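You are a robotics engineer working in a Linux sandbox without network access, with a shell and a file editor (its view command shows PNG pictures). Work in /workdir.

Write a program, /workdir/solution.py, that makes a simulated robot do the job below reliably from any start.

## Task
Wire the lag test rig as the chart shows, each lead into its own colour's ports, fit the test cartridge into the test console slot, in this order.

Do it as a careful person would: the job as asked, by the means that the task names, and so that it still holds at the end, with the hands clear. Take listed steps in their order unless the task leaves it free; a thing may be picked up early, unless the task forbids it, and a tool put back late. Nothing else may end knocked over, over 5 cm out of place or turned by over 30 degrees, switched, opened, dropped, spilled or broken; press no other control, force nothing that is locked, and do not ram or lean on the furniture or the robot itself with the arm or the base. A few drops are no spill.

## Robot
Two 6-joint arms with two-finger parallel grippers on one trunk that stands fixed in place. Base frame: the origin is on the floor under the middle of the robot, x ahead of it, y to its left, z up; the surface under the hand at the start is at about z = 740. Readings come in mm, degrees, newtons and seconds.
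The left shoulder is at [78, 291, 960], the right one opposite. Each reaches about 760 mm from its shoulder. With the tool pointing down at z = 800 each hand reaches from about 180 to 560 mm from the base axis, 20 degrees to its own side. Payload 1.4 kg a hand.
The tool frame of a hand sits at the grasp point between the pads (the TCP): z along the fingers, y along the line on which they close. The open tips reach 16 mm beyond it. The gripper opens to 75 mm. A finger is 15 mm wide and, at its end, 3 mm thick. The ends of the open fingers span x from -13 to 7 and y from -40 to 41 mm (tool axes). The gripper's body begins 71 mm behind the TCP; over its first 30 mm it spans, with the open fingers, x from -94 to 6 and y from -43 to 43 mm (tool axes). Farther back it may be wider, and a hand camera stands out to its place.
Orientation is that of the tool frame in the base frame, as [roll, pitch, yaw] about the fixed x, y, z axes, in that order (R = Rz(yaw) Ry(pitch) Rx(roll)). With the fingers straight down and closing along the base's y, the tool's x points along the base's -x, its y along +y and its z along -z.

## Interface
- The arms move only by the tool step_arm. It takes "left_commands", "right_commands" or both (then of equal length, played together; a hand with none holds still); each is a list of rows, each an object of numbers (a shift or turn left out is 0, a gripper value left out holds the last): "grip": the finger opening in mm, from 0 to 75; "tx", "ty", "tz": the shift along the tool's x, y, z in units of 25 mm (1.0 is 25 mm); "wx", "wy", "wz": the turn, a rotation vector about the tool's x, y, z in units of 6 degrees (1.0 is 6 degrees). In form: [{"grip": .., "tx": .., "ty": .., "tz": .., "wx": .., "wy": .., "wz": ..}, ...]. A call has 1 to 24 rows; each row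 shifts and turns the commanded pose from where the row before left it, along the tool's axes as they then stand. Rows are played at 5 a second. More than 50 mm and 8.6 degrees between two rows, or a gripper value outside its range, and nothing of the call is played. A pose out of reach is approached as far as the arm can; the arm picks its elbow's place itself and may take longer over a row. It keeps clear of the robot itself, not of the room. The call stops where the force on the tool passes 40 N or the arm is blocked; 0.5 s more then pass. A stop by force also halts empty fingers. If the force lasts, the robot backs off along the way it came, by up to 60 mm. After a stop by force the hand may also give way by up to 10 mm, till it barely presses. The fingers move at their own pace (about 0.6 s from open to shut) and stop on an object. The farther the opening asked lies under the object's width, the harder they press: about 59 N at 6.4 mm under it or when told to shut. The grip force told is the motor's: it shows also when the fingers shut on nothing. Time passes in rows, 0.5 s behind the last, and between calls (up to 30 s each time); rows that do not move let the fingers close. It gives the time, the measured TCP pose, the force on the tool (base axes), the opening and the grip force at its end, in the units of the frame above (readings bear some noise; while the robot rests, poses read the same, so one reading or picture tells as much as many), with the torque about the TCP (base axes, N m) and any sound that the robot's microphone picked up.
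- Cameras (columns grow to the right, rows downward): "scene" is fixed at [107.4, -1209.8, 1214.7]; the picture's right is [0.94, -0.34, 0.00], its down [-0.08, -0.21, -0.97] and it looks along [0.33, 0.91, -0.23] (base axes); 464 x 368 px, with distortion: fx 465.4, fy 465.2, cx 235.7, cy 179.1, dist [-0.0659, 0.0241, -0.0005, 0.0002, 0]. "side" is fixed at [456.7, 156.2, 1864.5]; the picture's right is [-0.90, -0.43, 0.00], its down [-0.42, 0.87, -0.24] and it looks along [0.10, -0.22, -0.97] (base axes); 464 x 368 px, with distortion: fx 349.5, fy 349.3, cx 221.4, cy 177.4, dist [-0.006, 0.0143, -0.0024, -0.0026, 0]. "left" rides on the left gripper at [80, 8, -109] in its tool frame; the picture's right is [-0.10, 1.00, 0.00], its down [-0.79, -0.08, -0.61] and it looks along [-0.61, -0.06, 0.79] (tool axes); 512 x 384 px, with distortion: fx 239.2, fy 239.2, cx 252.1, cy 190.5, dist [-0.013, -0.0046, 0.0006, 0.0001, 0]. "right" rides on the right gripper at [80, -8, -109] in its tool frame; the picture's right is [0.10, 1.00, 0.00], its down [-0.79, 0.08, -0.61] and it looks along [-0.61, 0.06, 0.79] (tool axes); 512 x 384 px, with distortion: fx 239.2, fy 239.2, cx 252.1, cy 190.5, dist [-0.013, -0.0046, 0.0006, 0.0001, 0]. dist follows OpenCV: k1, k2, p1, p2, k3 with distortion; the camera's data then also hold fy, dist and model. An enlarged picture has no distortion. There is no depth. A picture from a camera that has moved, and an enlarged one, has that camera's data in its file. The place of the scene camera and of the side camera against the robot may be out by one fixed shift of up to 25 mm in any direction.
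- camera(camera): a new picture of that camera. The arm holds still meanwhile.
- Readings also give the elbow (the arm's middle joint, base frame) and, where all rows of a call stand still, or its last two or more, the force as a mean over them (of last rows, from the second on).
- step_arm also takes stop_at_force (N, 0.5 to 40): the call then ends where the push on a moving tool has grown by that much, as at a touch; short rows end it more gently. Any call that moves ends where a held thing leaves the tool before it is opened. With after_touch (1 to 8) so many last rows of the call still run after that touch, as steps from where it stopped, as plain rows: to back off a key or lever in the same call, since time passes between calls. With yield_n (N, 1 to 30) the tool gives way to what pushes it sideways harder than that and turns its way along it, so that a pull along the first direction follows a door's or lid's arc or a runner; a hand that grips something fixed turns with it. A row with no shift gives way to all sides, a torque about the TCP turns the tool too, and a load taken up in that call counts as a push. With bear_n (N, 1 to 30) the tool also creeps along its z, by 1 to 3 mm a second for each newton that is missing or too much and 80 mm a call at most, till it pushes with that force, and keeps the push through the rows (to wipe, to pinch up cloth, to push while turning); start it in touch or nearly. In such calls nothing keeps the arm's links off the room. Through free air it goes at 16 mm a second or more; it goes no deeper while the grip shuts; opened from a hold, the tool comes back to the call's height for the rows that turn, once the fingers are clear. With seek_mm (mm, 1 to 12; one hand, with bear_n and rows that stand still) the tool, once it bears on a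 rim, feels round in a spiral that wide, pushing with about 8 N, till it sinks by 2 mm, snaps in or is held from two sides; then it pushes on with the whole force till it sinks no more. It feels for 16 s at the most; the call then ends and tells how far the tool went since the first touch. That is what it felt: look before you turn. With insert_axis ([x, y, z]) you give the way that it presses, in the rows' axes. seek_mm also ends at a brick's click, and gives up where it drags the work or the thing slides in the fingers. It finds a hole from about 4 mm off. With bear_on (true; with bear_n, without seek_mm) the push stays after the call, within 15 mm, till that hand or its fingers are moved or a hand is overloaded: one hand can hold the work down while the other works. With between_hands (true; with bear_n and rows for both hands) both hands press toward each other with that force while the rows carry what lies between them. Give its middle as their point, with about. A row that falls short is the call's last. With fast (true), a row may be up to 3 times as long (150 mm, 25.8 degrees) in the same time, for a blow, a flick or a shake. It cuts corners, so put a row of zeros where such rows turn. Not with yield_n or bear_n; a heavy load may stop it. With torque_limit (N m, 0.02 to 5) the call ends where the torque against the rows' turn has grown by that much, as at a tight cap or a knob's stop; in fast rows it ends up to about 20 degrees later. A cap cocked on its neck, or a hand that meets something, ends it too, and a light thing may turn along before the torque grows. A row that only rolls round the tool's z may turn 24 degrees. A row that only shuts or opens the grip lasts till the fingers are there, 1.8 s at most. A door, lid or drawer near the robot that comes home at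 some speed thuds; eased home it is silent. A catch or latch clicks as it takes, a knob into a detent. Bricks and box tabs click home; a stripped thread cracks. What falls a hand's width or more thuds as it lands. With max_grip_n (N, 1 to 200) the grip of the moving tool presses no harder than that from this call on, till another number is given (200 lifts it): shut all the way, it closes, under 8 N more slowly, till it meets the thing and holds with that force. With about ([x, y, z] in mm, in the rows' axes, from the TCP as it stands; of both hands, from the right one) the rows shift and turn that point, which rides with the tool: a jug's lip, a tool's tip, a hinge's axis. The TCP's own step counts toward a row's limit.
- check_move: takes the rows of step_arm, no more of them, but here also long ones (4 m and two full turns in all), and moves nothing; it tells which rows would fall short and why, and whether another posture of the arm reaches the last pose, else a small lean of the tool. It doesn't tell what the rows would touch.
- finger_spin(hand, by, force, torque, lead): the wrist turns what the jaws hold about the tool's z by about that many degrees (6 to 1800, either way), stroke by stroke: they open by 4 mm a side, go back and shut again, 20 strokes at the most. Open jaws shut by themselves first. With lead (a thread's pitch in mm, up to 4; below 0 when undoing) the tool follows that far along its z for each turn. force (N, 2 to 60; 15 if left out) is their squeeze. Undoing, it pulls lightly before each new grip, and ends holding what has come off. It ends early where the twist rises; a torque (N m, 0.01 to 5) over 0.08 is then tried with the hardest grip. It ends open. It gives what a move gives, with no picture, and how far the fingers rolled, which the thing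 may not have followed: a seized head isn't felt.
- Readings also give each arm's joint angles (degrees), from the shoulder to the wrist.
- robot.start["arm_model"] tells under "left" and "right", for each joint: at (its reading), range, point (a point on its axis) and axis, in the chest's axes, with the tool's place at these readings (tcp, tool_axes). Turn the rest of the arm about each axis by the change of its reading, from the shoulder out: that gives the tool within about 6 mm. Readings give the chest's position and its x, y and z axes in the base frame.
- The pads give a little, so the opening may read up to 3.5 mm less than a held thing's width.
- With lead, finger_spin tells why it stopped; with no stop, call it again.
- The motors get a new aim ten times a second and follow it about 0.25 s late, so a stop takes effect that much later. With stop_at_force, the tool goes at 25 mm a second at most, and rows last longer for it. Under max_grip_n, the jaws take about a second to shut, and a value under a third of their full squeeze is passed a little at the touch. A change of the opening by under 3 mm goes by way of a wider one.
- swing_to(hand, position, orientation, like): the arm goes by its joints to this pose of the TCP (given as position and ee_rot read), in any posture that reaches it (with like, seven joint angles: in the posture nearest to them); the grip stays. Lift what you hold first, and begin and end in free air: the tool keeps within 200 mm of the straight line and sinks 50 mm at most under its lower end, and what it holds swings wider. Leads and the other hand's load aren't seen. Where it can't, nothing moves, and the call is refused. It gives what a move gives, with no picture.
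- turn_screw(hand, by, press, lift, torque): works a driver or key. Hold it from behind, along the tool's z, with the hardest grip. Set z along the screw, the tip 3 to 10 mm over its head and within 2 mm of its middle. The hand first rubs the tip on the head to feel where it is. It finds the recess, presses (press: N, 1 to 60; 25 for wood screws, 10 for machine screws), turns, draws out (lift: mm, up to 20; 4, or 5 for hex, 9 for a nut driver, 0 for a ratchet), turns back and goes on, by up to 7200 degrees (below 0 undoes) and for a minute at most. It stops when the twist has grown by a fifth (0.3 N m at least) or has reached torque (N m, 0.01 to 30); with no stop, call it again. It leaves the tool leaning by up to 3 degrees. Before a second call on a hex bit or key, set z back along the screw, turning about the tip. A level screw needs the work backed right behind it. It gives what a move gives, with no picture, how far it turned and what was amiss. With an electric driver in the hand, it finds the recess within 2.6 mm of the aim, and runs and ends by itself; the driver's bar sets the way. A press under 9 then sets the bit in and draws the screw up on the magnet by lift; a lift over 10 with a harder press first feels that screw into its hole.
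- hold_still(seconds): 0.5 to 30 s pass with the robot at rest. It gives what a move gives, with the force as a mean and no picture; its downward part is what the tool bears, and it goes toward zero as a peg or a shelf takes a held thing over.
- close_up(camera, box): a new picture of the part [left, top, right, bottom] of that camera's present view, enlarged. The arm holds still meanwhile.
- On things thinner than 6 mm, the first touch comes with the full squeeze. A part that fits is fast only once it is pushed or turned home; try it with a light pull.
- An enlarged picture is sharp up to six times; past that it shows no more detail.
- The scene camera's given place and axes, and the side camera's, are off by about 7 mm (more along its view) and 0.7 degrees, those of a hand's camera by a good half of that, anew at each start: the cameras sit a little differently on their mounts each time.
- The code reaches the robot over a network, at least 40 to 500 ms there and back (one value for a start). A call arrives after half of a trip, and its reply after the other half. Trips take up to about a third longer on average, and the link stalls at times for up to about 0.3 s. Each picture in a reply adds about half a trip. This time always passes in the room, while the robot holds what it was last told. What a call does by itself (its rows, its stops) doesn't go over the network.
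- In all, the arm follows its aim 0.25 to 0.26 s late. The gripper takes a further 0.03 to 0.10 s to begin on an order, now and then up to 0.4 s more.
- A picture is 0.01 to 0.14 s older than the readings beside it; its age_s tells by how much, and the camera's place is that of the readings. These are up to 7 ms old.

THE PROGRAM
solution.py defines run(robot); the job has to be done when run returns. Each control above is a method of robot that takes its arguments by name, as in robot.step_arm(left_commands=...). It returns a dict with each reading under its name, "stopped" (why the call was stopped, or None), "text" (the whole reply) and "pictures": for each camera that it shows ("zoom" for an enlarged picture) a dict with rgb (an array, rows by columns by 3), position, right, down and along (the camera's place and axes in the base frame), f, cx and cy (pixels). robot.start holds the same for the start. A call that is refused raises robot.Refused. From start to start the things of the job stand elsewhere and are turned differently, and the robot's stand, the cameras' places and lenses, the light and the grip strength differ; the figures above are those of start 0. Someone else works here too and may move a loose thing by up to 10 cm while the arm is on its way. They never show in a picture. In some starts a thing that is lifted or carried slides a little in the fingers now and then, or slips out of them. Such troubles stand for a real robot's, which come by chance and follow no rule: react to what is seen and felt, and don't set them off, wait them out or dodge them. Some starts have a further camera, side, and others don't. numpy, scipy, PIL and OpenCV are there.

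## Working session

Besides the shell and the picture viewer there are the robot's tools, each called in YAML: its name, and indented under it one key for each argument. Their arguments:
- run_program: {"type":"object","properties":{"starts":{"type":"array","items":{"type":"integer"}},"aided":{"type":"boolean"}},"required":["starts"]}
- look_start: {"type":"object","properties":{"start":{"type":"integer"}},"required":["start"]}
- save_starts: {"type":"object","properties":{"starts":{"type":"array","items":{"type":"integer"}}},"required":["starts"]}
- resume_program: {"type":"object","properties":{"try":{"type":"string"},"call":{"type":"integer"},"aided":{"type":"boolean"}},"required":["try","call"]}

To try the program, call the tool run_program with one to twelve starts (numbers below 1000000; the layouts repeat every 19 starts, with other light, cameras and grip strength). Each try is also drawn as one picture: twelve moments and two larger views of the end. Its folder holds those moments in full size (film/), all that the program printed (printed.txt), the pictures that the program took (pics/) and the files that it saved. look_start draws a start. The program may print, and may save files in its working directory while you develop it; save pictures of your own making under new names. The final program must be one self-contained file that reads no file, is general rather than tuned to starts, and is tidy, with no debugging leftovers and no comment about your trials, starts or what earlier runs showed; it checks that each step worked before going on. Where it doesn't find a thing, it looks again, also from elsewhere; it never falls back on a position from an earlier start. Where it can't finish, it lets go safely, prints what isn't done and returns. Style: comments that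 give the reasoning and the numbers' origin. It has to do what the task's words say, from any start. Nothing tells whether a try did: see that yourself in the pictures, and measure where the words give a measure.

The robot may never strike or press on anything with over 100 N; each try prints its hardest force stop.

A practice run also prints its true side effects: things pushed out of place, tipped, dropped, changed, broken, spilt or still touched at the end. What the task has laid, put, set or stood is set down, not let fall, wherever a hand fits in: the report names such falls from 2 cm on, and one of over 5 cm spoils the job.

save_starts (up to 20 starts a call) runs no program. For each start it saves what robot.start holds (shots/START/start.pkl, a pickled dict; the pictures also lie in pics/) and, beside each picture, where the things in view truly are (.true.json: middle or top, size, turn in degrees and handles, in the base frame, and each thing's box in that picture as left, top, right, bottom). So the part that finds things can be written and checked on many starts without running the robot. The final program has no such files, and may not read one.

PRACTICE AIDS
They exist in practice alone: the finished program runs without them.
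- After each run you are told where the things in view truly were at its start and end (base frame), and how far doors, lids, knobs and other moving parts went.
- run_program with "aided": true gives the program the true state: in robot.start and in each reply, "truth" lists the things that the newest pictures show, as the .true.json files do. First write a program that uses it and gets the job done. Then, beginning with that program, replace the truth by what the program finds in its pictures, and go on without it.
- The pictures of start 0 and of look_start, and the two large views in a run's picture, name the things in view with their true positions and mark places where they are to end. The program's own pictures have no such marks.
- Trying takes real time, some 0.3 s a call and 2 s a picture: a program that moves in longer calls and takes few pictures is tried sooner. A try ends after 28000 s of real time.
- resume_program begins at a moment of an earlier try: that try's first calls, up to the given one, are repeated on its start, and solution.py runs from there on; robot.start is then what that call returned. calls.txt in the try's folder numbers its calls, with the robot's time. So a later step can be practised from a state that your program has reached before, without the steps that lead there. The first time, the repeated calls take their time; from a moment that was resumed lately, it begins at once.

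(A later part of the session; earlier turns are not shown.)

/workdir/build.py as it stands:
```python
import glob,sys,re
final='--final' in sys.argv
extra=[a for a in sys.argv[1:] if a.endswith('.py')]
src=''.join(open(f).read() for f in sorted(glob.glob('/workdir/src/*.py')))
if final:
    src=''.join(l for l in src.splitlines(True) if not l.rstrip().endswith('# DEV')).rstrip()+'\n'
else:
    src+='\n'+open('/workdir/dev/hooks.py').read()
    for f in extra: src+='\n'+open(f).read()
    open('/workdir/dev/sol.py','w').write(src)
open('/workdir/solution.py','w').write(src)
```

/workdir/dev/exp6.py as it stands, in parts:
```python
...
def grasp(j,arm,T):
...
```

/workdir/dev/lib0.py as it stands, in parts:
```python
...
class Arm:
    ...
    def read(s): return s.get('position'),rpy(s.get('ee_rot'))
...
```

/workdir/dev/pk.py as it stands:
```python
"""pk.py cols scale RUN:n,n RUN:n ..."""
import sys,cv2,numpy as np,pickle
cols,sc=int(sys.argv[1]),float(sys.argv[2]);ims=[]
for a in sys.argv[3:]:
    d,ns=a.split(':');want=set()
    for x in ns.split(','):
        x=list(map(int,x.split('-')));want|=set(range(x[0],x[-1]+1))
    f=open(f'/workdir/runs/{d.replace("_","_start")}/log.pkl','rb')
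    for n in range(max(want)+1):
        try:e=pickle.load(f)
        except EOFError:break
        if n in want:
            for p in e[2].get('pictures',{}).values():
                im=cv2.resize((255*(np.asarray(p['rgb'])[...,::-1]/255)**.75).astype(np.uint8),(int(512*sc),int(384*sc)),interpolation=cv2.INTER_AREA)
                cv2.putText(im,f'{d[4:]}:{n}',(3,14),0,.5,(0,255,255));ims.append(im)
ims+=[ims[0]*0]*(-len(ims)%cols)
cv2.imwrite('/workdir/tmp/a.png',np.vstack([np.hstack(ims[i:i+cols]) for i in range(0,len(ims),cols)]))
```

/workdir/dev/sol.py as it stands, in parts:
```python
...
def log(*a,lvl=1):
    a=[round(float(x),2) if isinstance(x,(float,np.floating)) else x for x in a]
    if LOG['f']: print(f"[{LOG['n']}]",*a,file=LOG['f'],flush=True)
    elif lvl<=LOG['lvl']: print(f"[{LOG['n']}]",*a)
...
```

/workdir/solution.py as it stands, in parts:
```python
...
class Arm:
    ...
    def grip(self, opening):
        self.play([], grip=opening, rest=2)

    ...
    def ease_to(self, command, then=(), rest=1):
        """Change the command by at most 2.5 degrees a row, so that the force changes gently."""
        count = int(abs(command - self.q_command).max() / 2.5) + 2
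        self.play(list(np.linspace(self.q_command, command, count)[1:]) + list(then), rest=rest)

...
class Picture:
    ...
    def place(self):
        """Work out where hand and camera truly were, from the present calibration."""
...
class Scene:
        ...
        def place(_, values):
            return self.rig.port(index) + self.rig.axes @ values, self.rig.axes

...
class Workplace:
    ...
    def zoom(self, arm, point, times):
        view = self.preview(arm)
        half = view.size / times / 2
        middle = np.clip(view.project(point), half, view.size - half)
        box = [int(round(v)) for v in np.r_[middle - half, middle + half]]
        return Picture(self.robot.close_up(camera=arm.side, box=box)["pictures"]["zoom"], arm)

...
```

```bash
cd /workdir; cat > dev/t63.py <<'E'
import glob,re,numpy as np
rows=[]
for f in sorted(glob.glob('runs/0[23]*_start*/log.txt')):
    n=int(f.split('/')[1][:3])
    if n<26: continue
    L=open(f).read().split('\n')
    for i,l in enumerate(L):
        m=re.match(r'\[(\d+)\] down \[(.*)\]',l)
        if not m: continue
        v=[float(x) for x in m.group(2).split()]
        nxt=[x for x in L[i+1:i+7]]
        if v[2]>3.8:
            rows.append((v[2],f.split('/')[1],m.group(1),' | '.join(x.split('] ',1)[1][:38] for x in nxt[:4] if '] ' in x)))
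for r in sorted(rows): print(r)
E
python3 dev/t63.py
```

```text
(3.81, '028_start1013', '260', 'closed 10.1 | lift [0. 0. 0.] 45.75 | hold [-2.65  0.09 -0.31  0.07  0.59] 0 | snag 0.0')
(3.81, '039_start40016', '310', 'closed 9.9 | lift [-5.63 -2.06  0.  ] 44.95 | lay anew [ -80.   -554.51    5.8 ] 0.0 | CKPT')
(3.82, '027_start66', '201', 'closed 9.9 | lift [0. 0. 0.] 41.58 | lay anew [-130.  -586.7    5.8] 0.0 | CKPT')
(3.83, '039_start40030', '491', 'pressed [ 1.93 -2.58  3.23] | closed 2.2 | lift [0. 0. 0.] 59.7 | lay anew [ -80.   -342.87    5.8 ] 0.0')
(3.85, '027_start71', '667', 'pressed [0.87 0.43 3.32] | closed 1.6 | lift [ -2.46 -29.9    0.  ] 64.2 | lay anew [ -80.   -631.33    5.8 ] -0.')
(3.86, '027_start92', '442', 'pressed [ 1.33 -1.35  3.47] | closed 2.0 | lift [0. 0. 0.] 61.2 | lay anew [ -80.   -340.99    5.8 ] 0.0')
(3.88, '027_start113', '597', 'pressed [-0.89 -0.04  3.25] | closed 0.0 | FAILED next_plug the fingers have shut | CKPT')
(3.88, '032_start1032', '665', 'pressed [-0.11  1.09  3.46] | closed 1.8 | lift [-2.67 13.15  0.  ] 46.2 | lay anew [ -80.   -443.51    5.8 ] -0.')
(3.92, '039_start40030', '548', 'closed 9.9 | lift [0. 0. 0.] 44.72 | hold [-2.89 -0.05 -3.21  1.26 -1.79] 0 | snag 0.0')
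(3.95, '028_start1003', '210', 'pressed [-1.81 -0.09  3.49] | closed 0.0 | FAILED next_plug the fingers have shut | CKPT')
(3.97, '032_start1032', '619', 'pressed [0.73 0.04 3.28] | closed 2.0 | lift [ 0.84 13.39  0.  ] 45.7 | lay anew [-110.   -442.31    5.8 ] -33')
(3.97, '032_start1047', '493', 'pressed [-0.88  2.19  3.05] | closed 4.3 | lift [-34.66  -4.73   0.  ] 70.2 | lay anew [-120.   -425.54    5.8 ] 0.0')
(4.0, '034_start30019', '516', 'pressed [-4.61 -0.53  3.52] | closed 2.3 | lift [  0.87 -23.98   0.  ] 64.2 | lay anew [ -90.   -569.78    5.8 ] 0.0')
(4.0, '039_start40021', '199', 'pressed [-0.79 -0.28  3.47] | closed 1.5 | lift [-2.56 13.17  0.  ] 34.2 | lay anew [-120.   -159.82    5.8 ] -0.')
(4.02, '027_start113', '544', 'pressed [-1.11 -0.37  3.53] | closed 1.8 | lift [ -5.08 -24.21   0.  ] 62.7 | lay anew [ -80.  -633.2    5.8] 0.0')
(4.03, '034_start30007', '232', 'closed 9.9 | lift [0. 0. 0.] 43.37 | lay anew [-120.   -585.84    5.8 ] 0.0 | CKPT')
(4.05, '027_start72', '225', 'closed 9.9 | lift [-3.36  4.97  0.  ] 61.2 | lay anew [-130.   -580.01    5.8 ] 0.0 | CKPT')
(4.09, '032_start1014', '623', 'closed 9.9 | lift [-5.39 -2.63  0.  ] 43.75 | hold [-2.47  0.03 -0.63  0.46 -1.2 ] 0 | snag 0.0')
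(4.17, '039_start40023', '573', 'pressed [ 0.4 -0.   3.2] | closed 4.3 | lift [-5.94 35.51  0.  ] 45.7 | lay anew [ -80.   -219.81    5.8 ] 0.0')
(4.2, '039_start40021', '442', 'closed 10.2 | lift [0. 0. 0.] 61.31 | lay anew [-120.   -316.62    5.8 ] 0.0 | CKPT')
(4.24, '039_start40032', '545', 'pressed [-1.11 -0.62  3.55] | closed 4.2 | lift [  0.79 -17.98   0.  ] 62.7 | lay anew [-110.   -570.29    5.8 ] 0.0')
(4.25, '028_start1004', '434', 'pressed [0.43 0.39 3.49] | closed 2.3 | lift [ -0.99 -55.31   0.  ] 62.7 | lay anew [ -80.   -344.38    5.8 ] 5.4')
(4.26, '034_start30017', '486', 'pressed [ 2.19 -2.99  3.68] | closed 2.2 | lift [0. 0. 0.] 62.7 | lay anew [ -90.  -341.5    5.8] 0.0')
(4.27, '034_start30019', '345', 'closed 9.9 | lift [0.6  5.97 0.  ] 45.79 | hold [ 5.43 -0.17 -0.59 -0.72 -0.86] 0 | snag 0.0')
(4.28, '032_start1032', '504', 'pressed [ 2.59 -0.63  3.59] | closed 3.1 | lift [-52.45  29.13   0.  ] 56.7 | lay anew [-80.   -98.44   5.8 ] 0.0')
(4.34, '027_start70', '368', 'pressed [-0.53 -0.99  3.54] | closed 4.4 | lift [-0.58 24.73  0.  ] 41.7 | lay anew [-130.   -292.06    5.8 ] -0.')
(4.34, '028_start1013', '239', 'closed 10.1 | lift [0. 0. 0.] 42.5 | lay anew [-130.   -584.88    5.8 ] 0.0 | CKPT')
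(4.36, '027_start68', '301', 'pressed [-0.34  0.29  3.79] | closed 4.7 | lift [ 0.37 -8.48  0.  ] 47.7 | lay anew [-150.   -404.01    5.8 ] 0.0')
(4.36, '032_start1023', '499', 'pressed [ 1.07 -1.85  3.74] | closed 2.2 | lift [ -8.94 -50.48   0.  ] 65.7 | lay anew [ -80.   -346.73    5.8 ] 0.0')
(4.36, '039_start40029', '323', 'STOP [\'t: 508.7\', "right joints allow  | FAILED next_plug right arm: stopped in | CKPT | resync [ 0.09 -0.02  0.14 -0.01  0.22 ')
(4.37, '039_start40016', '532', 'pressed [ 0.83 -0.22  4.05] | closed 1.8 | lift [-34.4   -6.39   0.  ] 44.7 | lay anew [ -80.   -306.14    5.8 ] 31.')
(4.38, '028_start1006', '310', 'pressed [0.93 1.46 3.95] | closed 4.8 | lift [  0.54 -11.99   0.  ] 68.7 | lay anew [-100.   -569.52    5.8 ] 0.0')
(4.4, '028_start1013', '624', 'pressed [-1.02  0.89  3.43] | closed 1.8 | lift [-0.52 13.41  0.  ] 46.2 | lay anew [-110.   -431.04    5.8 ] -30')
(4.5, '028_start1013', '580', 'pressed [-1.33  1.65  3.85] | closed 1.8 | lift [-0.87 18.95  0.  ] 45.7 | lay anew [-110.   -441.99    5.8 ] -34')
(4.5, '032_start1025', '612', 'pressed [-0.41  0.05  3.72] | closed 2.2 | lift [  0.75 -18.96   0.  ] 45.7 | lay anew [-120.   -462.46    5.8 ] 0.0')
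(4.5, '032_start1028', '556', 'closed 4.0 | lift [-5.18 -3.03  0.  ] 45.7 | lay anew [ -80.   -445.84    5.8 ] 0.0 | STOP [\'t: 944.5\', "right joints allow ')
(4.76, '032_start1032', '754', 'pressed [0.82 0.03 3.48] | closed 0.0 | FAILED next_plug the fingers have shut | CKPT')
(4.83, '028_start1006', '363', 'pressed [2.14 0.58 4.26] | closed 0.0 | FAILED next_plug the fingers have shut | CKPT')
(4.92, '039_start40029', '341', 'closed 10.0 | lift [-3.25  5.04  0.  ] 43.47 | lay anew [-130.   -579.65    5.8 ] 0.0 | CKPT')
(5.05, '032_start1032', '329', 'pressed [2.   1.03 4.52] | closed 0.0 | FAILED next_plug the fingers have shut | CKPT')
(5.22, '032_start1028', '468', 'pressed [1.56 0.06 4.44] | closed 0.0 | FAILED next_plug the fingers have shut | CKPT')
(5.65, '034_start30003', '658', 'pressed [2.11 1.45 4.67] | closed 0.0 | FAILED next_plug the fingers have shut | CKPT')
(6.24, '027_start113', '625', 'pressed [ 1.17 -0.2   5.74] | closed 2.0 | lift [-28.73   8.63   0.  ] 45.7 | STOP [\'t: 992.6\', "right joints allow ')
(6.45, '039_start40025', '471', 'pressed [-2.63  0.79  2.17] | closed 4.1 | lift [ 0.8  -8.45  0.  ] 59.7 | lay anew [-120.   -393.37    5.8 ] 0.0')
(6.48, '034_start30019', '578', 'pressed [1.7  0.4  5.98] | closed 0.0 | FAILED next_plug the fingers have shut | CKPT')
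(6.7, '027_start66', '569', 'pressed [ 0.2  -1.    5.84] | closed 0.0 | FAILED next_plug the fingers have shut | CKPT')
(7.89, '027_start81', '630', 'pressed [1.39 1.84 6.72] | closed 0.0 | FAILED next_plug the fingers have shut | CKPT')
(9.68, '039_start40027', '312', 'STOP [\'t: 537.3\', "left joints allow a | FAILED next_plug left arm: stopped in  | CKPT | resync [-0.11  0.32  0.16  0.06 -0.08 ')
```

```bash
cd /workdir; grep -n -A60 "enter" runs/039_start40030/log.txt | cut -c1-220 | grep -v "nudge" | head -90; python3 dev/pk.py 3 1 039_40030:600-616
```

```text
787:[599] enter 4.0
788-[602] carried [-1.29  0.29  2.17 -0.32 -0.9   0.04] 0.65 [0.28 0.16 0.86 0.11 0.29 0.24]
789-[602] slot [-0.91 -0.69  0.01] 0.84 [ 6.31  4.07 14.56] -0.68 [ -3.72  51.98  52.88  69.41  90.7  -93.53]
790-[602]   settle [-1.61 -3.82 -0.85] [0.28 0.53 0.55]
792-[603]   settle [2.64 0.1  0.56] [ 1.19 -0.97 -0.14]
794-[604]   settle [-1.71 -0.38  0.69] [ 1.11  0.52 -0.12]
796-[605]   settle [ 2.59 -0.06 -0.19] [ 1.14 -0.34 -0.12]
798-[606]   settle [-2.17 -0.34  0.78] [1.07 0.64 0.01]
800-[607]   settle [ 3.97  0.31 -0.46] [ 1.17 -0.65  0.02]
802-[608]   settle [-1.17 -0.39  0.57] [ 1.08  0.43 -0.01]
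803-[611] carried [-1.31  0.29  2.17 -0.33 -0.84  0.02] 0.63 [0.28 0.16 0.87 0.11 0.28 0.24]
804-[611] slot [-1.39  0.35  0.07] 0.76 [ 5.53 -0.57  6.56] -0.13 [ -3.72  52.77  53.22  68.91  89.61 -92.98]
805-[613] carried [-1.33  0.29  1.45 -0.36 -0.81  0.01] 0.72 [0.27 0.16 0.73 0.11 0.28 0.24]
806-[613] slot [-1.27  0.74 -0.05] 0.78 [ 6.03 -1.26  5.88] -0.18 [ -3.73  52.96  52.85  69.09  89.57 -92.96]
807-[614] FAILED fit the cartridge lands sooner than it should
808-[618] carried [-0.51  0.25 -2.28 -0.23  0.81 -0.06] 0.79 [0.66 0.21 1.77 0.2  0.41 0.28]
809-[621] stood [1.95 1.24 2.87]
810-[624] standing [-0.89 -0.28  0.17 -0.07] 0.91
811-[627] standing [ 0.99 -0.6   1.64  0.36] 0.77
812-[628]   settle [-0.91 -2.46 -0.14] [-0.27  0.75 -0.06]
814-[629]   settle [ 0.14  0.49 -0.28] [ 0.3 -0.1 -0.8]
815-[631] took 15.2 [ 0.3   0.   -1.49  0.   -0.05 -0.  ]
816-[633] carried [ 0.96  0.32 -1.15  0.32  0.17 -0.16] 0.68 [0.32 0.16 0.85 0.15 0.22 0.21]
817-[633] CKPT
818:[633] enter 4.0
819-[636] carried [ 0.8   0.22 -0.93  0.24  0.26 -0.15] 0.92 [0.29 0.12 0.78 0.11 0.21 0.16]
820-[636] slot [-1.   -0.96  0.03] 0.84 [10.4   5.11 14.08] -0.14 [ -4.27  52.57  51.12  70.22  89.76 -93.53]
821-[636]   settle [-5.6  -4.83  0.12] [-0.03  1.52  0.16]
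823-[637]   settle [2.58 0.09 1.02] [ 1.34 -1.33  0.23]
825-[638]   settle [-2.57 -0.02  0.45] [1.18 0.26 0.28]
827-[639]   settle [-0.03  0.39 -0.07] [ 1.25 -0.27  0.15]
829-[640]   settle [-0.36  0.31 -0.05] [ 1.25 -0.15  0.04]
831-[641]   settle [-0.37  0.29 -0.04] [ 1.26 -0.11 -0.25]
833-[642]   settle [-0.21  0.2  -0.05] [ 1.27 -0.12 -0.46]
834-[645] carried [ 2.1   0.4  -2.34  0.    0.24 -0.15] 0.94 [0.2  0.16 0.5  0.12 0.23 0.24]
835-[645] slot [-0.92 -0.07  0.26] 0.86 [  0.27  -1.   -11.7 ] 0.18 [ -4.28  55.93  49.98  71.67  88.75 -93.16]
836-[658]   align [-6.06 -6.06] 0.0 0.0
837-[658] seat [ 0.26 -2.05  0.99  0.09  0.64 -0.1 ] 0.82 [0.28 0.15 0.14 0.18 0.3  0.35]
838-[661] SOUND heard snap
839-[661] press 18 6 [ 3.32  0.74 -1.07] snap [ 3.   0.9 10.7]
840-[662] press 18 10 [ 3.3   0.76 -1.46] snap [ 5.   1.9 16.6]
841-[666]   align [-5.92 -5.92] 0.0 0.0
842-[666] seat [-0.46  0.44 -0.37 -0.06  0.58 -0.16] 0.82 [0.26 0.15 0.14 0.18 0.28 0.33]
843-[667] END real 1581.64 cpu 45.89
```

View /workdir/tmp/a.png

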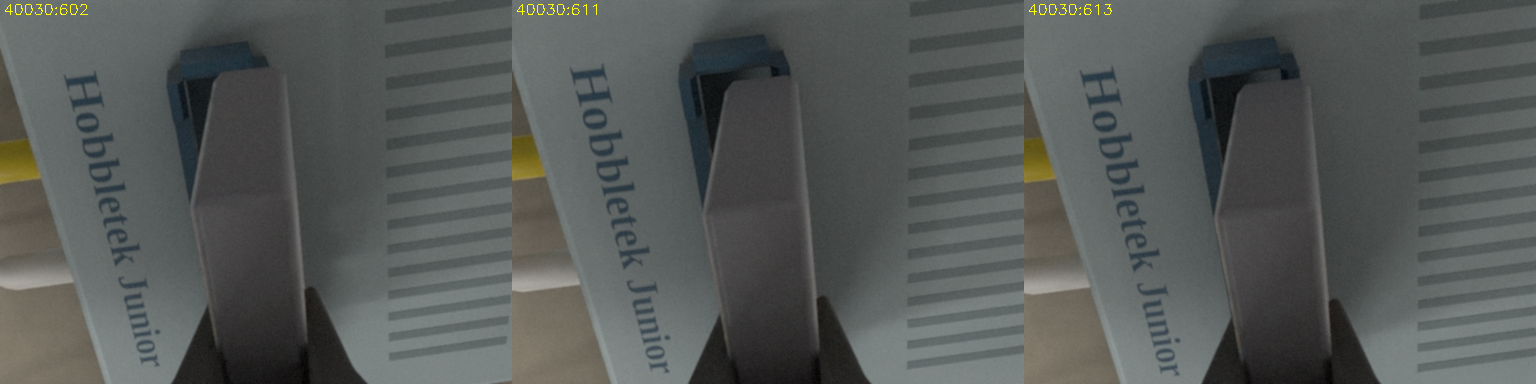

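```bash
cd /workdir; cp -r src src_v7; python3 - <<'E'
import sys;sys.path.insert(0,'dev');from ed import sub
sub('p_wire', '''            arm.ease_to(arm.at_rest)
            self.place.zoom(arm, grasp.target, 4)  # DEV
        arm.grip(0)
''','''        arm.ease_to(arm.at_rest)                # fingers that press on something would jam as they shut
        arm.grip(0)
''')
E
python3 build.py --final; python3 dev/lint.py; wc -l solution.py; sed -n 1,130p solution.py
```

```text
unused global PIN
unused global COLLAR
unused global RELIEF
UNDEFINED attempt trouble
default never overridden __init__ loose
2214 lines; over 120: []
2213 solution.py
"""Wire the lag test rig (seven leads, fourteen plugs), then fit the test cartridge.

The arms' readings are some degrees off, so the program first calibrates both arms on the rig's
own port rings, with the hand cameras. It stands the cartridge out of the leads' way and plans an
order of the leads. Each plug is measured where it lies, again in the fingers, and is then steered
to its hole in an enlarged picture that shows pin and ring together. Only when all ports are seen
to hold their plugs does the cartridge go into its slot.

Lengths are mm, angles degrees, forces N. Sizes of things were measured in enlarged pictures;
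where things stand is always found anew.
"""
import collections
import contextlib
import functools
import itertools

import cv2
import numpy as np
from scipy import ndimage
from scipy.spatial import ConvexHull, cKDTree

X, Y, Z = np.eye(3)

# ---------------------------------------------------------------------------- the things' sizes
# The rig's frame: origin on the bench under the first port, x into the fronts, y to the left.
# The ports in the chart's order, with each one's distance to the right of the first.
PORTS = [("yellow", 0), ("white", 36),
         ("yellow", 135), ("white", 169), ("green", 219), ("blue", 253), ("red", 287),
         ("green", 357), ("blue", 391), ("red", 425), ("black", 487), ("purple", 523),
         ("black", 600), ("purple", 636)]
PORT_HEIGHT = 29.5
# Radii at which a port changes colour: hole, metal rim, casing, coloured ring, grey border.
RING_EDGES = np.array([2.3, 2.9, 4.5, 8.3, 9.1])
# Hues with the bench balanced to BENCH_RGB; white and black are told by brightness.
HUES = {"red": 2, "yellow": 49, "green": 128, "blue": 226, "purple": 274}
COLOURS = list(dict(PORTS))
BENCH_RGB = np.array([0.54, 0.50, 0.43], np.float32)


def ports_of(colour):
    return [index for index, port in enumerate(PORTS) if port[0] == colour]


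class Failed(Exception):
    """A step did not work; the message says what was seen or felt."""


# ------------------------------------------------------------------------------------- geometry
def rot(vector):
    """Rotation matrix of a rotation vector in degrees."""
    return cv2.Rodrigues(np.radians(np.asarray(vector, float)))[0]


def rotvec(matrix):
    """Rotation vector in degrees; cv2 rounds tiny turns to zero, so those are read off directly."""
    sine = (matrix - matrix.T)[[2, 0, 1], [1, 2, 0]] / 2
    small = norm(sine) < 1e-3 and np.trace(matrix) > 0
    return np.degrees(sine if small else cv2.Rodrigues(matrix)[0].ravel())


def norm(v):
    return np.linalg.norm(v, axis=-1)


def unit(v):
    return v / np.maximum(norm(v), 1e-9)[..., None]


def wrap(angle):
    return (angle + 180) % 360 - 180


def ramp(value, zero, one):
    """0 at the first limit, 1 at the second, and level beyond them."""
    return np.clip((value - zero) / (one - zero), 0, 1)


def heading(v):
    return np.degrees(np.arctan2(v[1], v[0]))


def level(yaw):
    """The level unit vector with that heading."""
    return np.array([np.cos(np.radians(yaw)), np.sin(np.radians(yaw)), 0.0])


def orthonormal(matrix):
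    u, _, v = np.linalg.svd(matrix)
    return u @ v


def hand_axes(pitch, yaw=0.0):
    """Tool axes with the fingers raised by pitch from straight down toward the heading yaw."""
    return rot(yaw * Z) @ rot(-pitch * Y) @ np.diag([-1.0, 1.0, -1.0])


def putting(point, target, axes):
    """The hand's pose, with these axes, that puts a point of the tool frame on target."""
    return target - axes @ point, axes


def grid(origin, axis_a, values_a, axis_b, values_b):
    """Points of a plane: rows run along axis_a, columns along axis_b."""
    return origin + values_a[:, None, None] * axis_a + values_b[None, :, None] * axis_b


def plan_distance(points, others):
    """Each point's distance, seen from above, from the nearest of the others; 100 at most."""
    return np.minimum(cKDTree(others[:, :2]).query(points[..., :2])[0], 100)


def box_corners(low, high):
    return np.array(list(itertools.product(*zip(low, high))), float)


# --------------------------------------------------------------------------------------- an arm
JOINTS = [0, 1, 3, 4, 5, 6]                     # the third of the seven listed joints is a dummy
# Identified from the gap between commanded and read angles, in free air and pressing on the bench.
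STIFFNESS = np.radians([80, 80, 80, 10, 10, 10])            # N m per degree
FRICTION = np.array([0.35, 1.3, 0.9, 0.65, 0.6, 0.6])       # degrees of lag before a joint moves
DAMPING = np.array([0, 0, 0, 0.15, 0.15, 0.15])             # s by which the wrist trails the rest
# Identified by comparing the readings with camera poses from pictures: behind the motor each
# joint has some play (degrees) and gives elastically (degrees per N m).
PLAY = np.array([0.14, 0, 0, 0, 0.2, 0.05])
GIVE = np.array([0.06, 0.035, 0.02, 0.2, 0.2, 0.5])
# At rest a joint sticks, and then jumps. The smallest steps come from a kick of one row: the step
# is KICK_GAIN times what the kick has over KICK, at least LEAST_STEP, give or take STEP_SCATTER.
KICK = np.array([1.0, 2.4, 1.65, 1.35, 1.15, 1.15])
KICK_GAIN = np.array([0.6, 0.5, 0.75, 0.52, 0.53, 0.55])
LEAST_STEP = np.array([0.1, 0.18, 0.3, 0.2, 0.17, 0.2])
```

```bash
cd /workdir; cat src/m_job.py src/z_run.py | grep -v "# DEV"
```

```text
# ------------------------------------------------------------------ getting about at the bench
AJAR = 10                   # an opening that neither clamps a cable nor stretches a loop of one
FREE_BEND = 3.6             # degrees; friction alone keeps the wrist up to 2.8 from its command


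class Workplace:
    """Both arms, what is known of the things on the bench, and safe ways to move and look."""

    def __init__(self, robot):
        self.robot = robot
        self.left, self.right = Arm(robot, "left"), Arm(robot, "right")
        self.rig = Rig([self.left, self.right])
        self.plugged = {}                       # by port: how deep a plug's pin is in it
        self.cartridge = None                   # position and heading, where it last stood
        self.working = self.left                # the one arm that is not parked
        for arm in self.rig.arms:
            self.rig.learn_bench_colour(Picture(robot.start["pictures"][arm.side], arm))

    def look(self, arm):
        return Picture(self.robot.camera(camera=arm.side)["pictures"][arm.side], arm)

    def preview(self, arm):
        """The geometry of the picture that the hand's camera would give now."""
        p, r = arm.forward(arm.q)[:2]
        right, down, along = (r @ arm.mount_axes).T
        return Picture(dict(self.robot.start["pictures"][arm.side], position=p + r @ arm.mount,
                            right=right, down=down, along=along), arm)

    def zoom(self, arm, point, times):
        view = self.preview(arm)
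        half = view.size / times / 2
        middle = np.clip(view.project(point), half, view.size - half)
        box = [int(round(v)) for v in np.r_[middle - half, middle + half]]
        return Picture(self.robot.close_up(camera=arm.side, box=box)["pictures"]["zoom"], arm)

    def park(self, arm):
        """Clear of the body, up, then before its own shoulder. The right hand goes farther out, to
        leave the left one room; on the left there are shelves."""
        (x, y, z), r = arm.pose()
        arm.move((np.array([max(x, 300), y, max(z, 845)]), r), (np.array([np.clip(x, 300, 440), y, max(z, 900)]), r),
                 (np.array([280, 275 if arm is self.left else -420, 980.0]), hand_axes(5)), step=45)

    def use(self, arm):
        if self.working is not arm or not arm.in_step:
            self.park(self.working)
            self.working = arm
        if not arm.in_step:
            arm.get_in_step()

    def travel(self, arm, pose, grip=None):
        """To the pose by way of a height at which the fingertips pass over cartridge and casings."""
        self.use(arm)
        over = [(np.r_[p[:2], max(p[2], self.rig.bench + 105)], r) for p, r in (arm.pose(), pose)]
        low = pose[0][2] < self.rig.bench + 105
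        arm.move(*over, grip=grip, step=40, rest=1 if low else 3, insist=not low)
        if low:
            arm.move(pose, step=16, rest=3)

    def let_go(self, arm):
        p, r = arm.pose()
        if self.rig.local(p)[0] < 15:
            arm.grip(min(arm.gap + 10, 75))
            arm.shift([-6, 0, 30], [-16, 0, 70], step=20, rest=1)
        else:                                   # over the slot the hand can rise only by leaning more
            arm.grip(50)
            arm.move((p + 45 * Z, rot(-6 * Y) @ r), (p + [-70, 0, 60], rot(-6 * Y) @ r), step=12)

    def has_cartridge(self, arm):
        return arm.squeezing and THICKNESS - 3 < arm.gap < THICKNESS + 2

    def draw_back(self):
        """Stop pressing, set down a plug unless it sticks in a port, and rise. The cartridge is kept."""
        arm = self.working
        arm.ease_to(arm.at_rest)
        at = self.rig.local(arm.where(PADS))
        if self.has_cartridge(arm):
            arm.shift([-4, 0, np.clip(150 - at[2], 0, 20)], step=8)
        elif at[2] < 90 or at[0] > 15 or arm.squeezing:
            if arm.squeezing and arm.gap > 0.4 and at[0] < 4 - HOLD_AT:
                back = -max(0, at[0] + 80) * X
                arm.shift(back, back + (PLUG_RADIUS + 2 - at[2]) * Z, step=6)
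            self.let_go(arm)
        else:
            arm.grip(AJAR)

    def attempt(self, step, *arguments, tries=1):
        """Do a step, drawing back whenever it fails; returns whether it worked."""
        for _ in range(tries):
            try:
                step(*arguments)
                return True
            except (Failed, self.robot.Refused, ValueError) as trouble:     # the last: too little seen for a fit
                print(f"{step.__name__}: {trouble}")
            for _ in range(2):
                with contextlib.suppress(Failed):
                    self.draw_back()
                    break
        return False

    def plugged_line(self, index):
        return self.rig.port(index) - np.arange(4.0, 54 - self.plugged[index], 1.5)[:, None] * self.rig.axes[:, 0]

    def home_pose(self, index, hold, depth=PIN_LENGTH):
        tip, axes = in_hand(hold)
        return putting(tip, self.rig.port(index) + depth * self.rig.axes[:, 0], self.rig.axes @ axes.T)

    def serves(self, arm, index, hold=np.zeros(5)):
        """Whether the arm reaches the port with 12 mm to spare, which it needs for pressing."""
        own_side = arm.sign * self.rig.port(index)[1] > 0
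        return arm.reaches(*self.home_pose(index, hold, PIN_LENGTH + 12), leeway=12 * own_side)

    def room(self, p, r, gap, port=None):
        """The hand's distance, in that pose, from rig, shelf post, cartridge and wired plugs but that port's."""
        rig = self.rig
        along = rig.local(p)[1] + np.arange(-140.0, 140, 2)
        screen = grid(58 * X, Y, np.arange(-560.0, -320, 20), Z, np.arange(70.0, 241, 10))
        post = grid(100 * Y, X, np.arange(-390.0, -300, 20), Z, np.arange(0.0, 400, 20))    # at the bench's corner
        things = [(rig.world(grid(0 * X, Y, along[(along > -680) & (along < 46)], Z, np.array([2, 28, 54.0]))), 0),
                  (rig.world(screen), 0), (rig.world(post), 0)]
        things += [(self.plugged_line(index), 5) for index in self.plugged if index != port]
        if self.cartridge is not None:
            origin, axes = standing(None, self.cartridge)
            things.append((grid(origin, axes[:, 0], np.linspace(-37, 37, 12), Z, np.linspace(8, 58, 8)), 12))
        points = [points.reshape(-1, 3) for points, _ in things]
        radii = np.repeat([radius for _, radius in things], list(map(len, points)))
        return (hand_clearance((np.vstack(points) - p) @ r, gap) - radii).min()

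    def open_to(self, arm, p, r):
        return arm.reaches(p, r) and self.room(p, r, 75) > 10

    def give_way(self, arm, p, r):
        """Follow the pull of a lead on the fingers: it clings to the pads as long as it pulls sideways."""
        pull = level(heading(arm.forward(arm.q)[0] - arm.command[0]))
        way = max(way for way in range(0, 91, 15) if self.open_to(arm, p + way * pull, r))
        arm.move((p + way * pull, r), grip=AJAR, step=20, rest=3)
        arm.in_step = arm.bend < FREE_BEND      # if the bend stays, it is the command that has strayed

    def face(self, arm, point, distance, yaw=0.0, tilt=18, aside=0.0):
        """Bring the camera that far from a point, as near that tilt as it gets; returns the tilt, or None.

        The point is kept 17 degrees off the tool's z, in the part of the view above the fingertips.
        What lies beyond it shows between the wide open fingers, or from aside past them.
        """
        for tilt in sorted(range(2, 65, 4), key=lambda other: abs(other - tilt - 1)):
            axes = hand_axes(tilt - 17, yaw)
            pose = putting(arm.mount + distance * rot(-17 * Y) @ Z, point + aside * Y, axes)
            if self.open_to(arm, *pose):
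                opening = 75 if abs(aside) < 50 else AJAR
                self.travel(arm, pose, opening)
                if arm.bend > FREE_BEND:
                    self.give_way(arm, *pose)
                    self.travel(arm, pose, opening)
                return tilt
        return None

    def look_around(self, point):
        """A scene from three places: steeply, then more aslant from either side."""
        arm = self.nearer(point)
        tilt = self.face(arm, point - 20 * X, 270) or 32
        pictures = [self.zoom(arm, point, 1.8)]
        left = np.clip(20 - self.rig.local(point)[1], 0, 100)       # the shelves stand past the console
        for aside in (left, left - 200)[::-arm.sign]:
            self.face(arm, point - 20 * X, 270, tilt=min(tilt + 14, 46), aside=aside)
            pictures.append(self.zoom(arm, point, 1.8))
        return Scene(self, point, pictures)

    def nearer(self, point):
        """The arm on that side; about the middle, the one that is at work anyway."""
        return self.left if point[1] + 30 * self.working.sign > 0 else self.right

    def middle(self, arm):
        """The middle, along the rig, of the seven ports on that arm's side."""
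        return -320 + 177 * arm.sign

    def survey(self, arm):
        """Calibrate the arm by looking at the rings in various postures."""
        rig = self.rig
        self.use(arm)
        for x, y, z in [(380, 170, 880), (400, 70, 870), (350, 220, 890), (440, 140, 880)]:
            arm.move((np.array([x, 20 + arm.sign * y, z], float), hand_axes(32)), grip=4, step=45, rest=3)
            if len(rig.sight(self.look(arm))) >= 5:
                break
        else:
            raise Failed(f"the {arm.side} camera does not find the rig's ports")
        # Before the fronts, outward from the middle, above the bench, pitch, heading outward.
        for x, y, z, pitch, yaw in [(120, -100, 130, 20, 25), (90, -160, 100, 30, -10),
                                    (190, -40, 200, 15, 0), (90, 60, 120, 22, 10),
                                    (110, 110, 130, 32, -30), (170, 50, 120, 25, -55)]:
            arm.move((rig.world([-x, self.middle(arm) + arm.sign * y, z]),
                      hand_axes(pitch, arm.sign * yaw)), step=45, rest=3)
            rig.sight(self.look(arm))
        self.see_fingers(arm)

    def see_fingers(self, arm):
        """Fix the camera's place on the hand by the fingertips, seen against the bench."""
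        def place(picture, values):
            return picture.from_tool(values[:3]), picture.tool @ rot(values[3] * Z)

        def edges(picture, origin, axes):
            pieces = [origin + piece @ axes.T for piece in finger_pieces(picture.gap, FINGER[:2])]
            points, normals, parts = outline(picture, pieces, 3.0)
            near_tip = (points - origin) @ axes[:, 2] > -9
            return points[near_tip], normals[near_tip], parts[near_tip]

        for y in (0, -60, 60):
            arm.move((self.rig.world([-190, self.middle(arm) + y, 150]), hand_axes(5)), grip=44, step=45, rest=4)
            picture = self.zoom(arm, self.preview(arm).from_tool(5 * Z), 5)
            view = [(picture, np.ones(picture.rgb.shape[:2], np.float32))]
            fit = max((Fit(view, place, edges, [x, y, 0, 0], [3, 3, 3, 1], 2)
                       for x in (-3, 0, 3) for y in (-2, 0, 2)), key=Fit.share)
            if fit.share() > 0.7:
                origin, axes = place(picture, fit.values)
                corners = box_corners((5, -22, -10), (5, 22, 14))[:4]
                self.rig.add(picture, corners, picture.project(origin + corners @ axes.T), 1.0, True)
                return
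        raise Failed(f"the {arm.side} camera does not make out the fingers")

    def spot_cartridge(self, picture):
        """Note where the cartridge stands, if the picture shows its label."""
        rough = find_label(picture, self.rig.balanced(picture), self.rig.bench)
        if rough is None:
            return False
        fit = Fit([(picture, picture.clear(2))], standing, cartridge_outline, rough, [4, 4, 0.5, 6], 4)
        if fit.share() > 0.5:
            self.cartridge = fit.values
        return fit.share() > 0.5

    def find_cartridge(self):
        """Look where it last stood, or else before the console; then from other sides and all round."""
        middle = [-150, 20, 0] if self.cartridge is None else self.rig.local(self.cartridge[:3])
        for x, y, yaw in [(0, 0, 70), (0, 0, 0), (0, -20, -50), (-100, -20, 45), (0, -130, -60), (90, -30, 30)]:
            point = self.rig.world(np.clip(middle + np.array([x, y, 45]), [-280, -600, 45], [-80, 50, 45]))
            if self.face(self.left, point, 270, yaw, 30) and self.spot_cartridge(self.zoom(self.left, point, 1.7)):
                return
        raise Failed("the cartridge is not to be seen")


def do_job(place, wiring, fitting):
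    for arm in (place.right, place.left):
        if not place.attempt(place.survey, arm, tries=2):
            return
        place.attempt(wiring.take_stock, arm, tries=2)
    order = wiring.order()
    for _ in range(5):
        place.attempt(fitting.stand_aside, sum(wiring.loose.values(), []), tries=4)
        if place.has_cartridge(fitting.arm):
            break
        wiring.wire(order)
        if not wiring.missing():                # the cartridge comes only after the wiring
            place.attempt(fitting.fit, tries=6)
            break
    if place.has_cartridge(fitting.arm):
        place.attempt(fitting.set_down, place.cartridge)


def run(robot):
    place = Workplace(robot)
    wiring, fitting = Wiring(place), Fitting(place)
    do_job(place, wiring, fitting)
    place.attempt(place.park, place.working, tries=2)
    undone = [f"the {PORTS[index][0]} plug in port {index + 1} from the left" for index in wiring.missing()]
    undone += ["the cartridge in its slot"] * (not fitting.home)
    print("Not done: " + "; ".join(undone) if undone else "All leads are wired and the cartridge is fitted.")
```

```bash
cd /workdir; cp solution.py final_v2.py; grep -n "COLLAR\b\|RELIEF\|\bPIN\b" solution.py
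```

```text
868:PIN, COLLAR, BODY, RELIEF = range(4)
```

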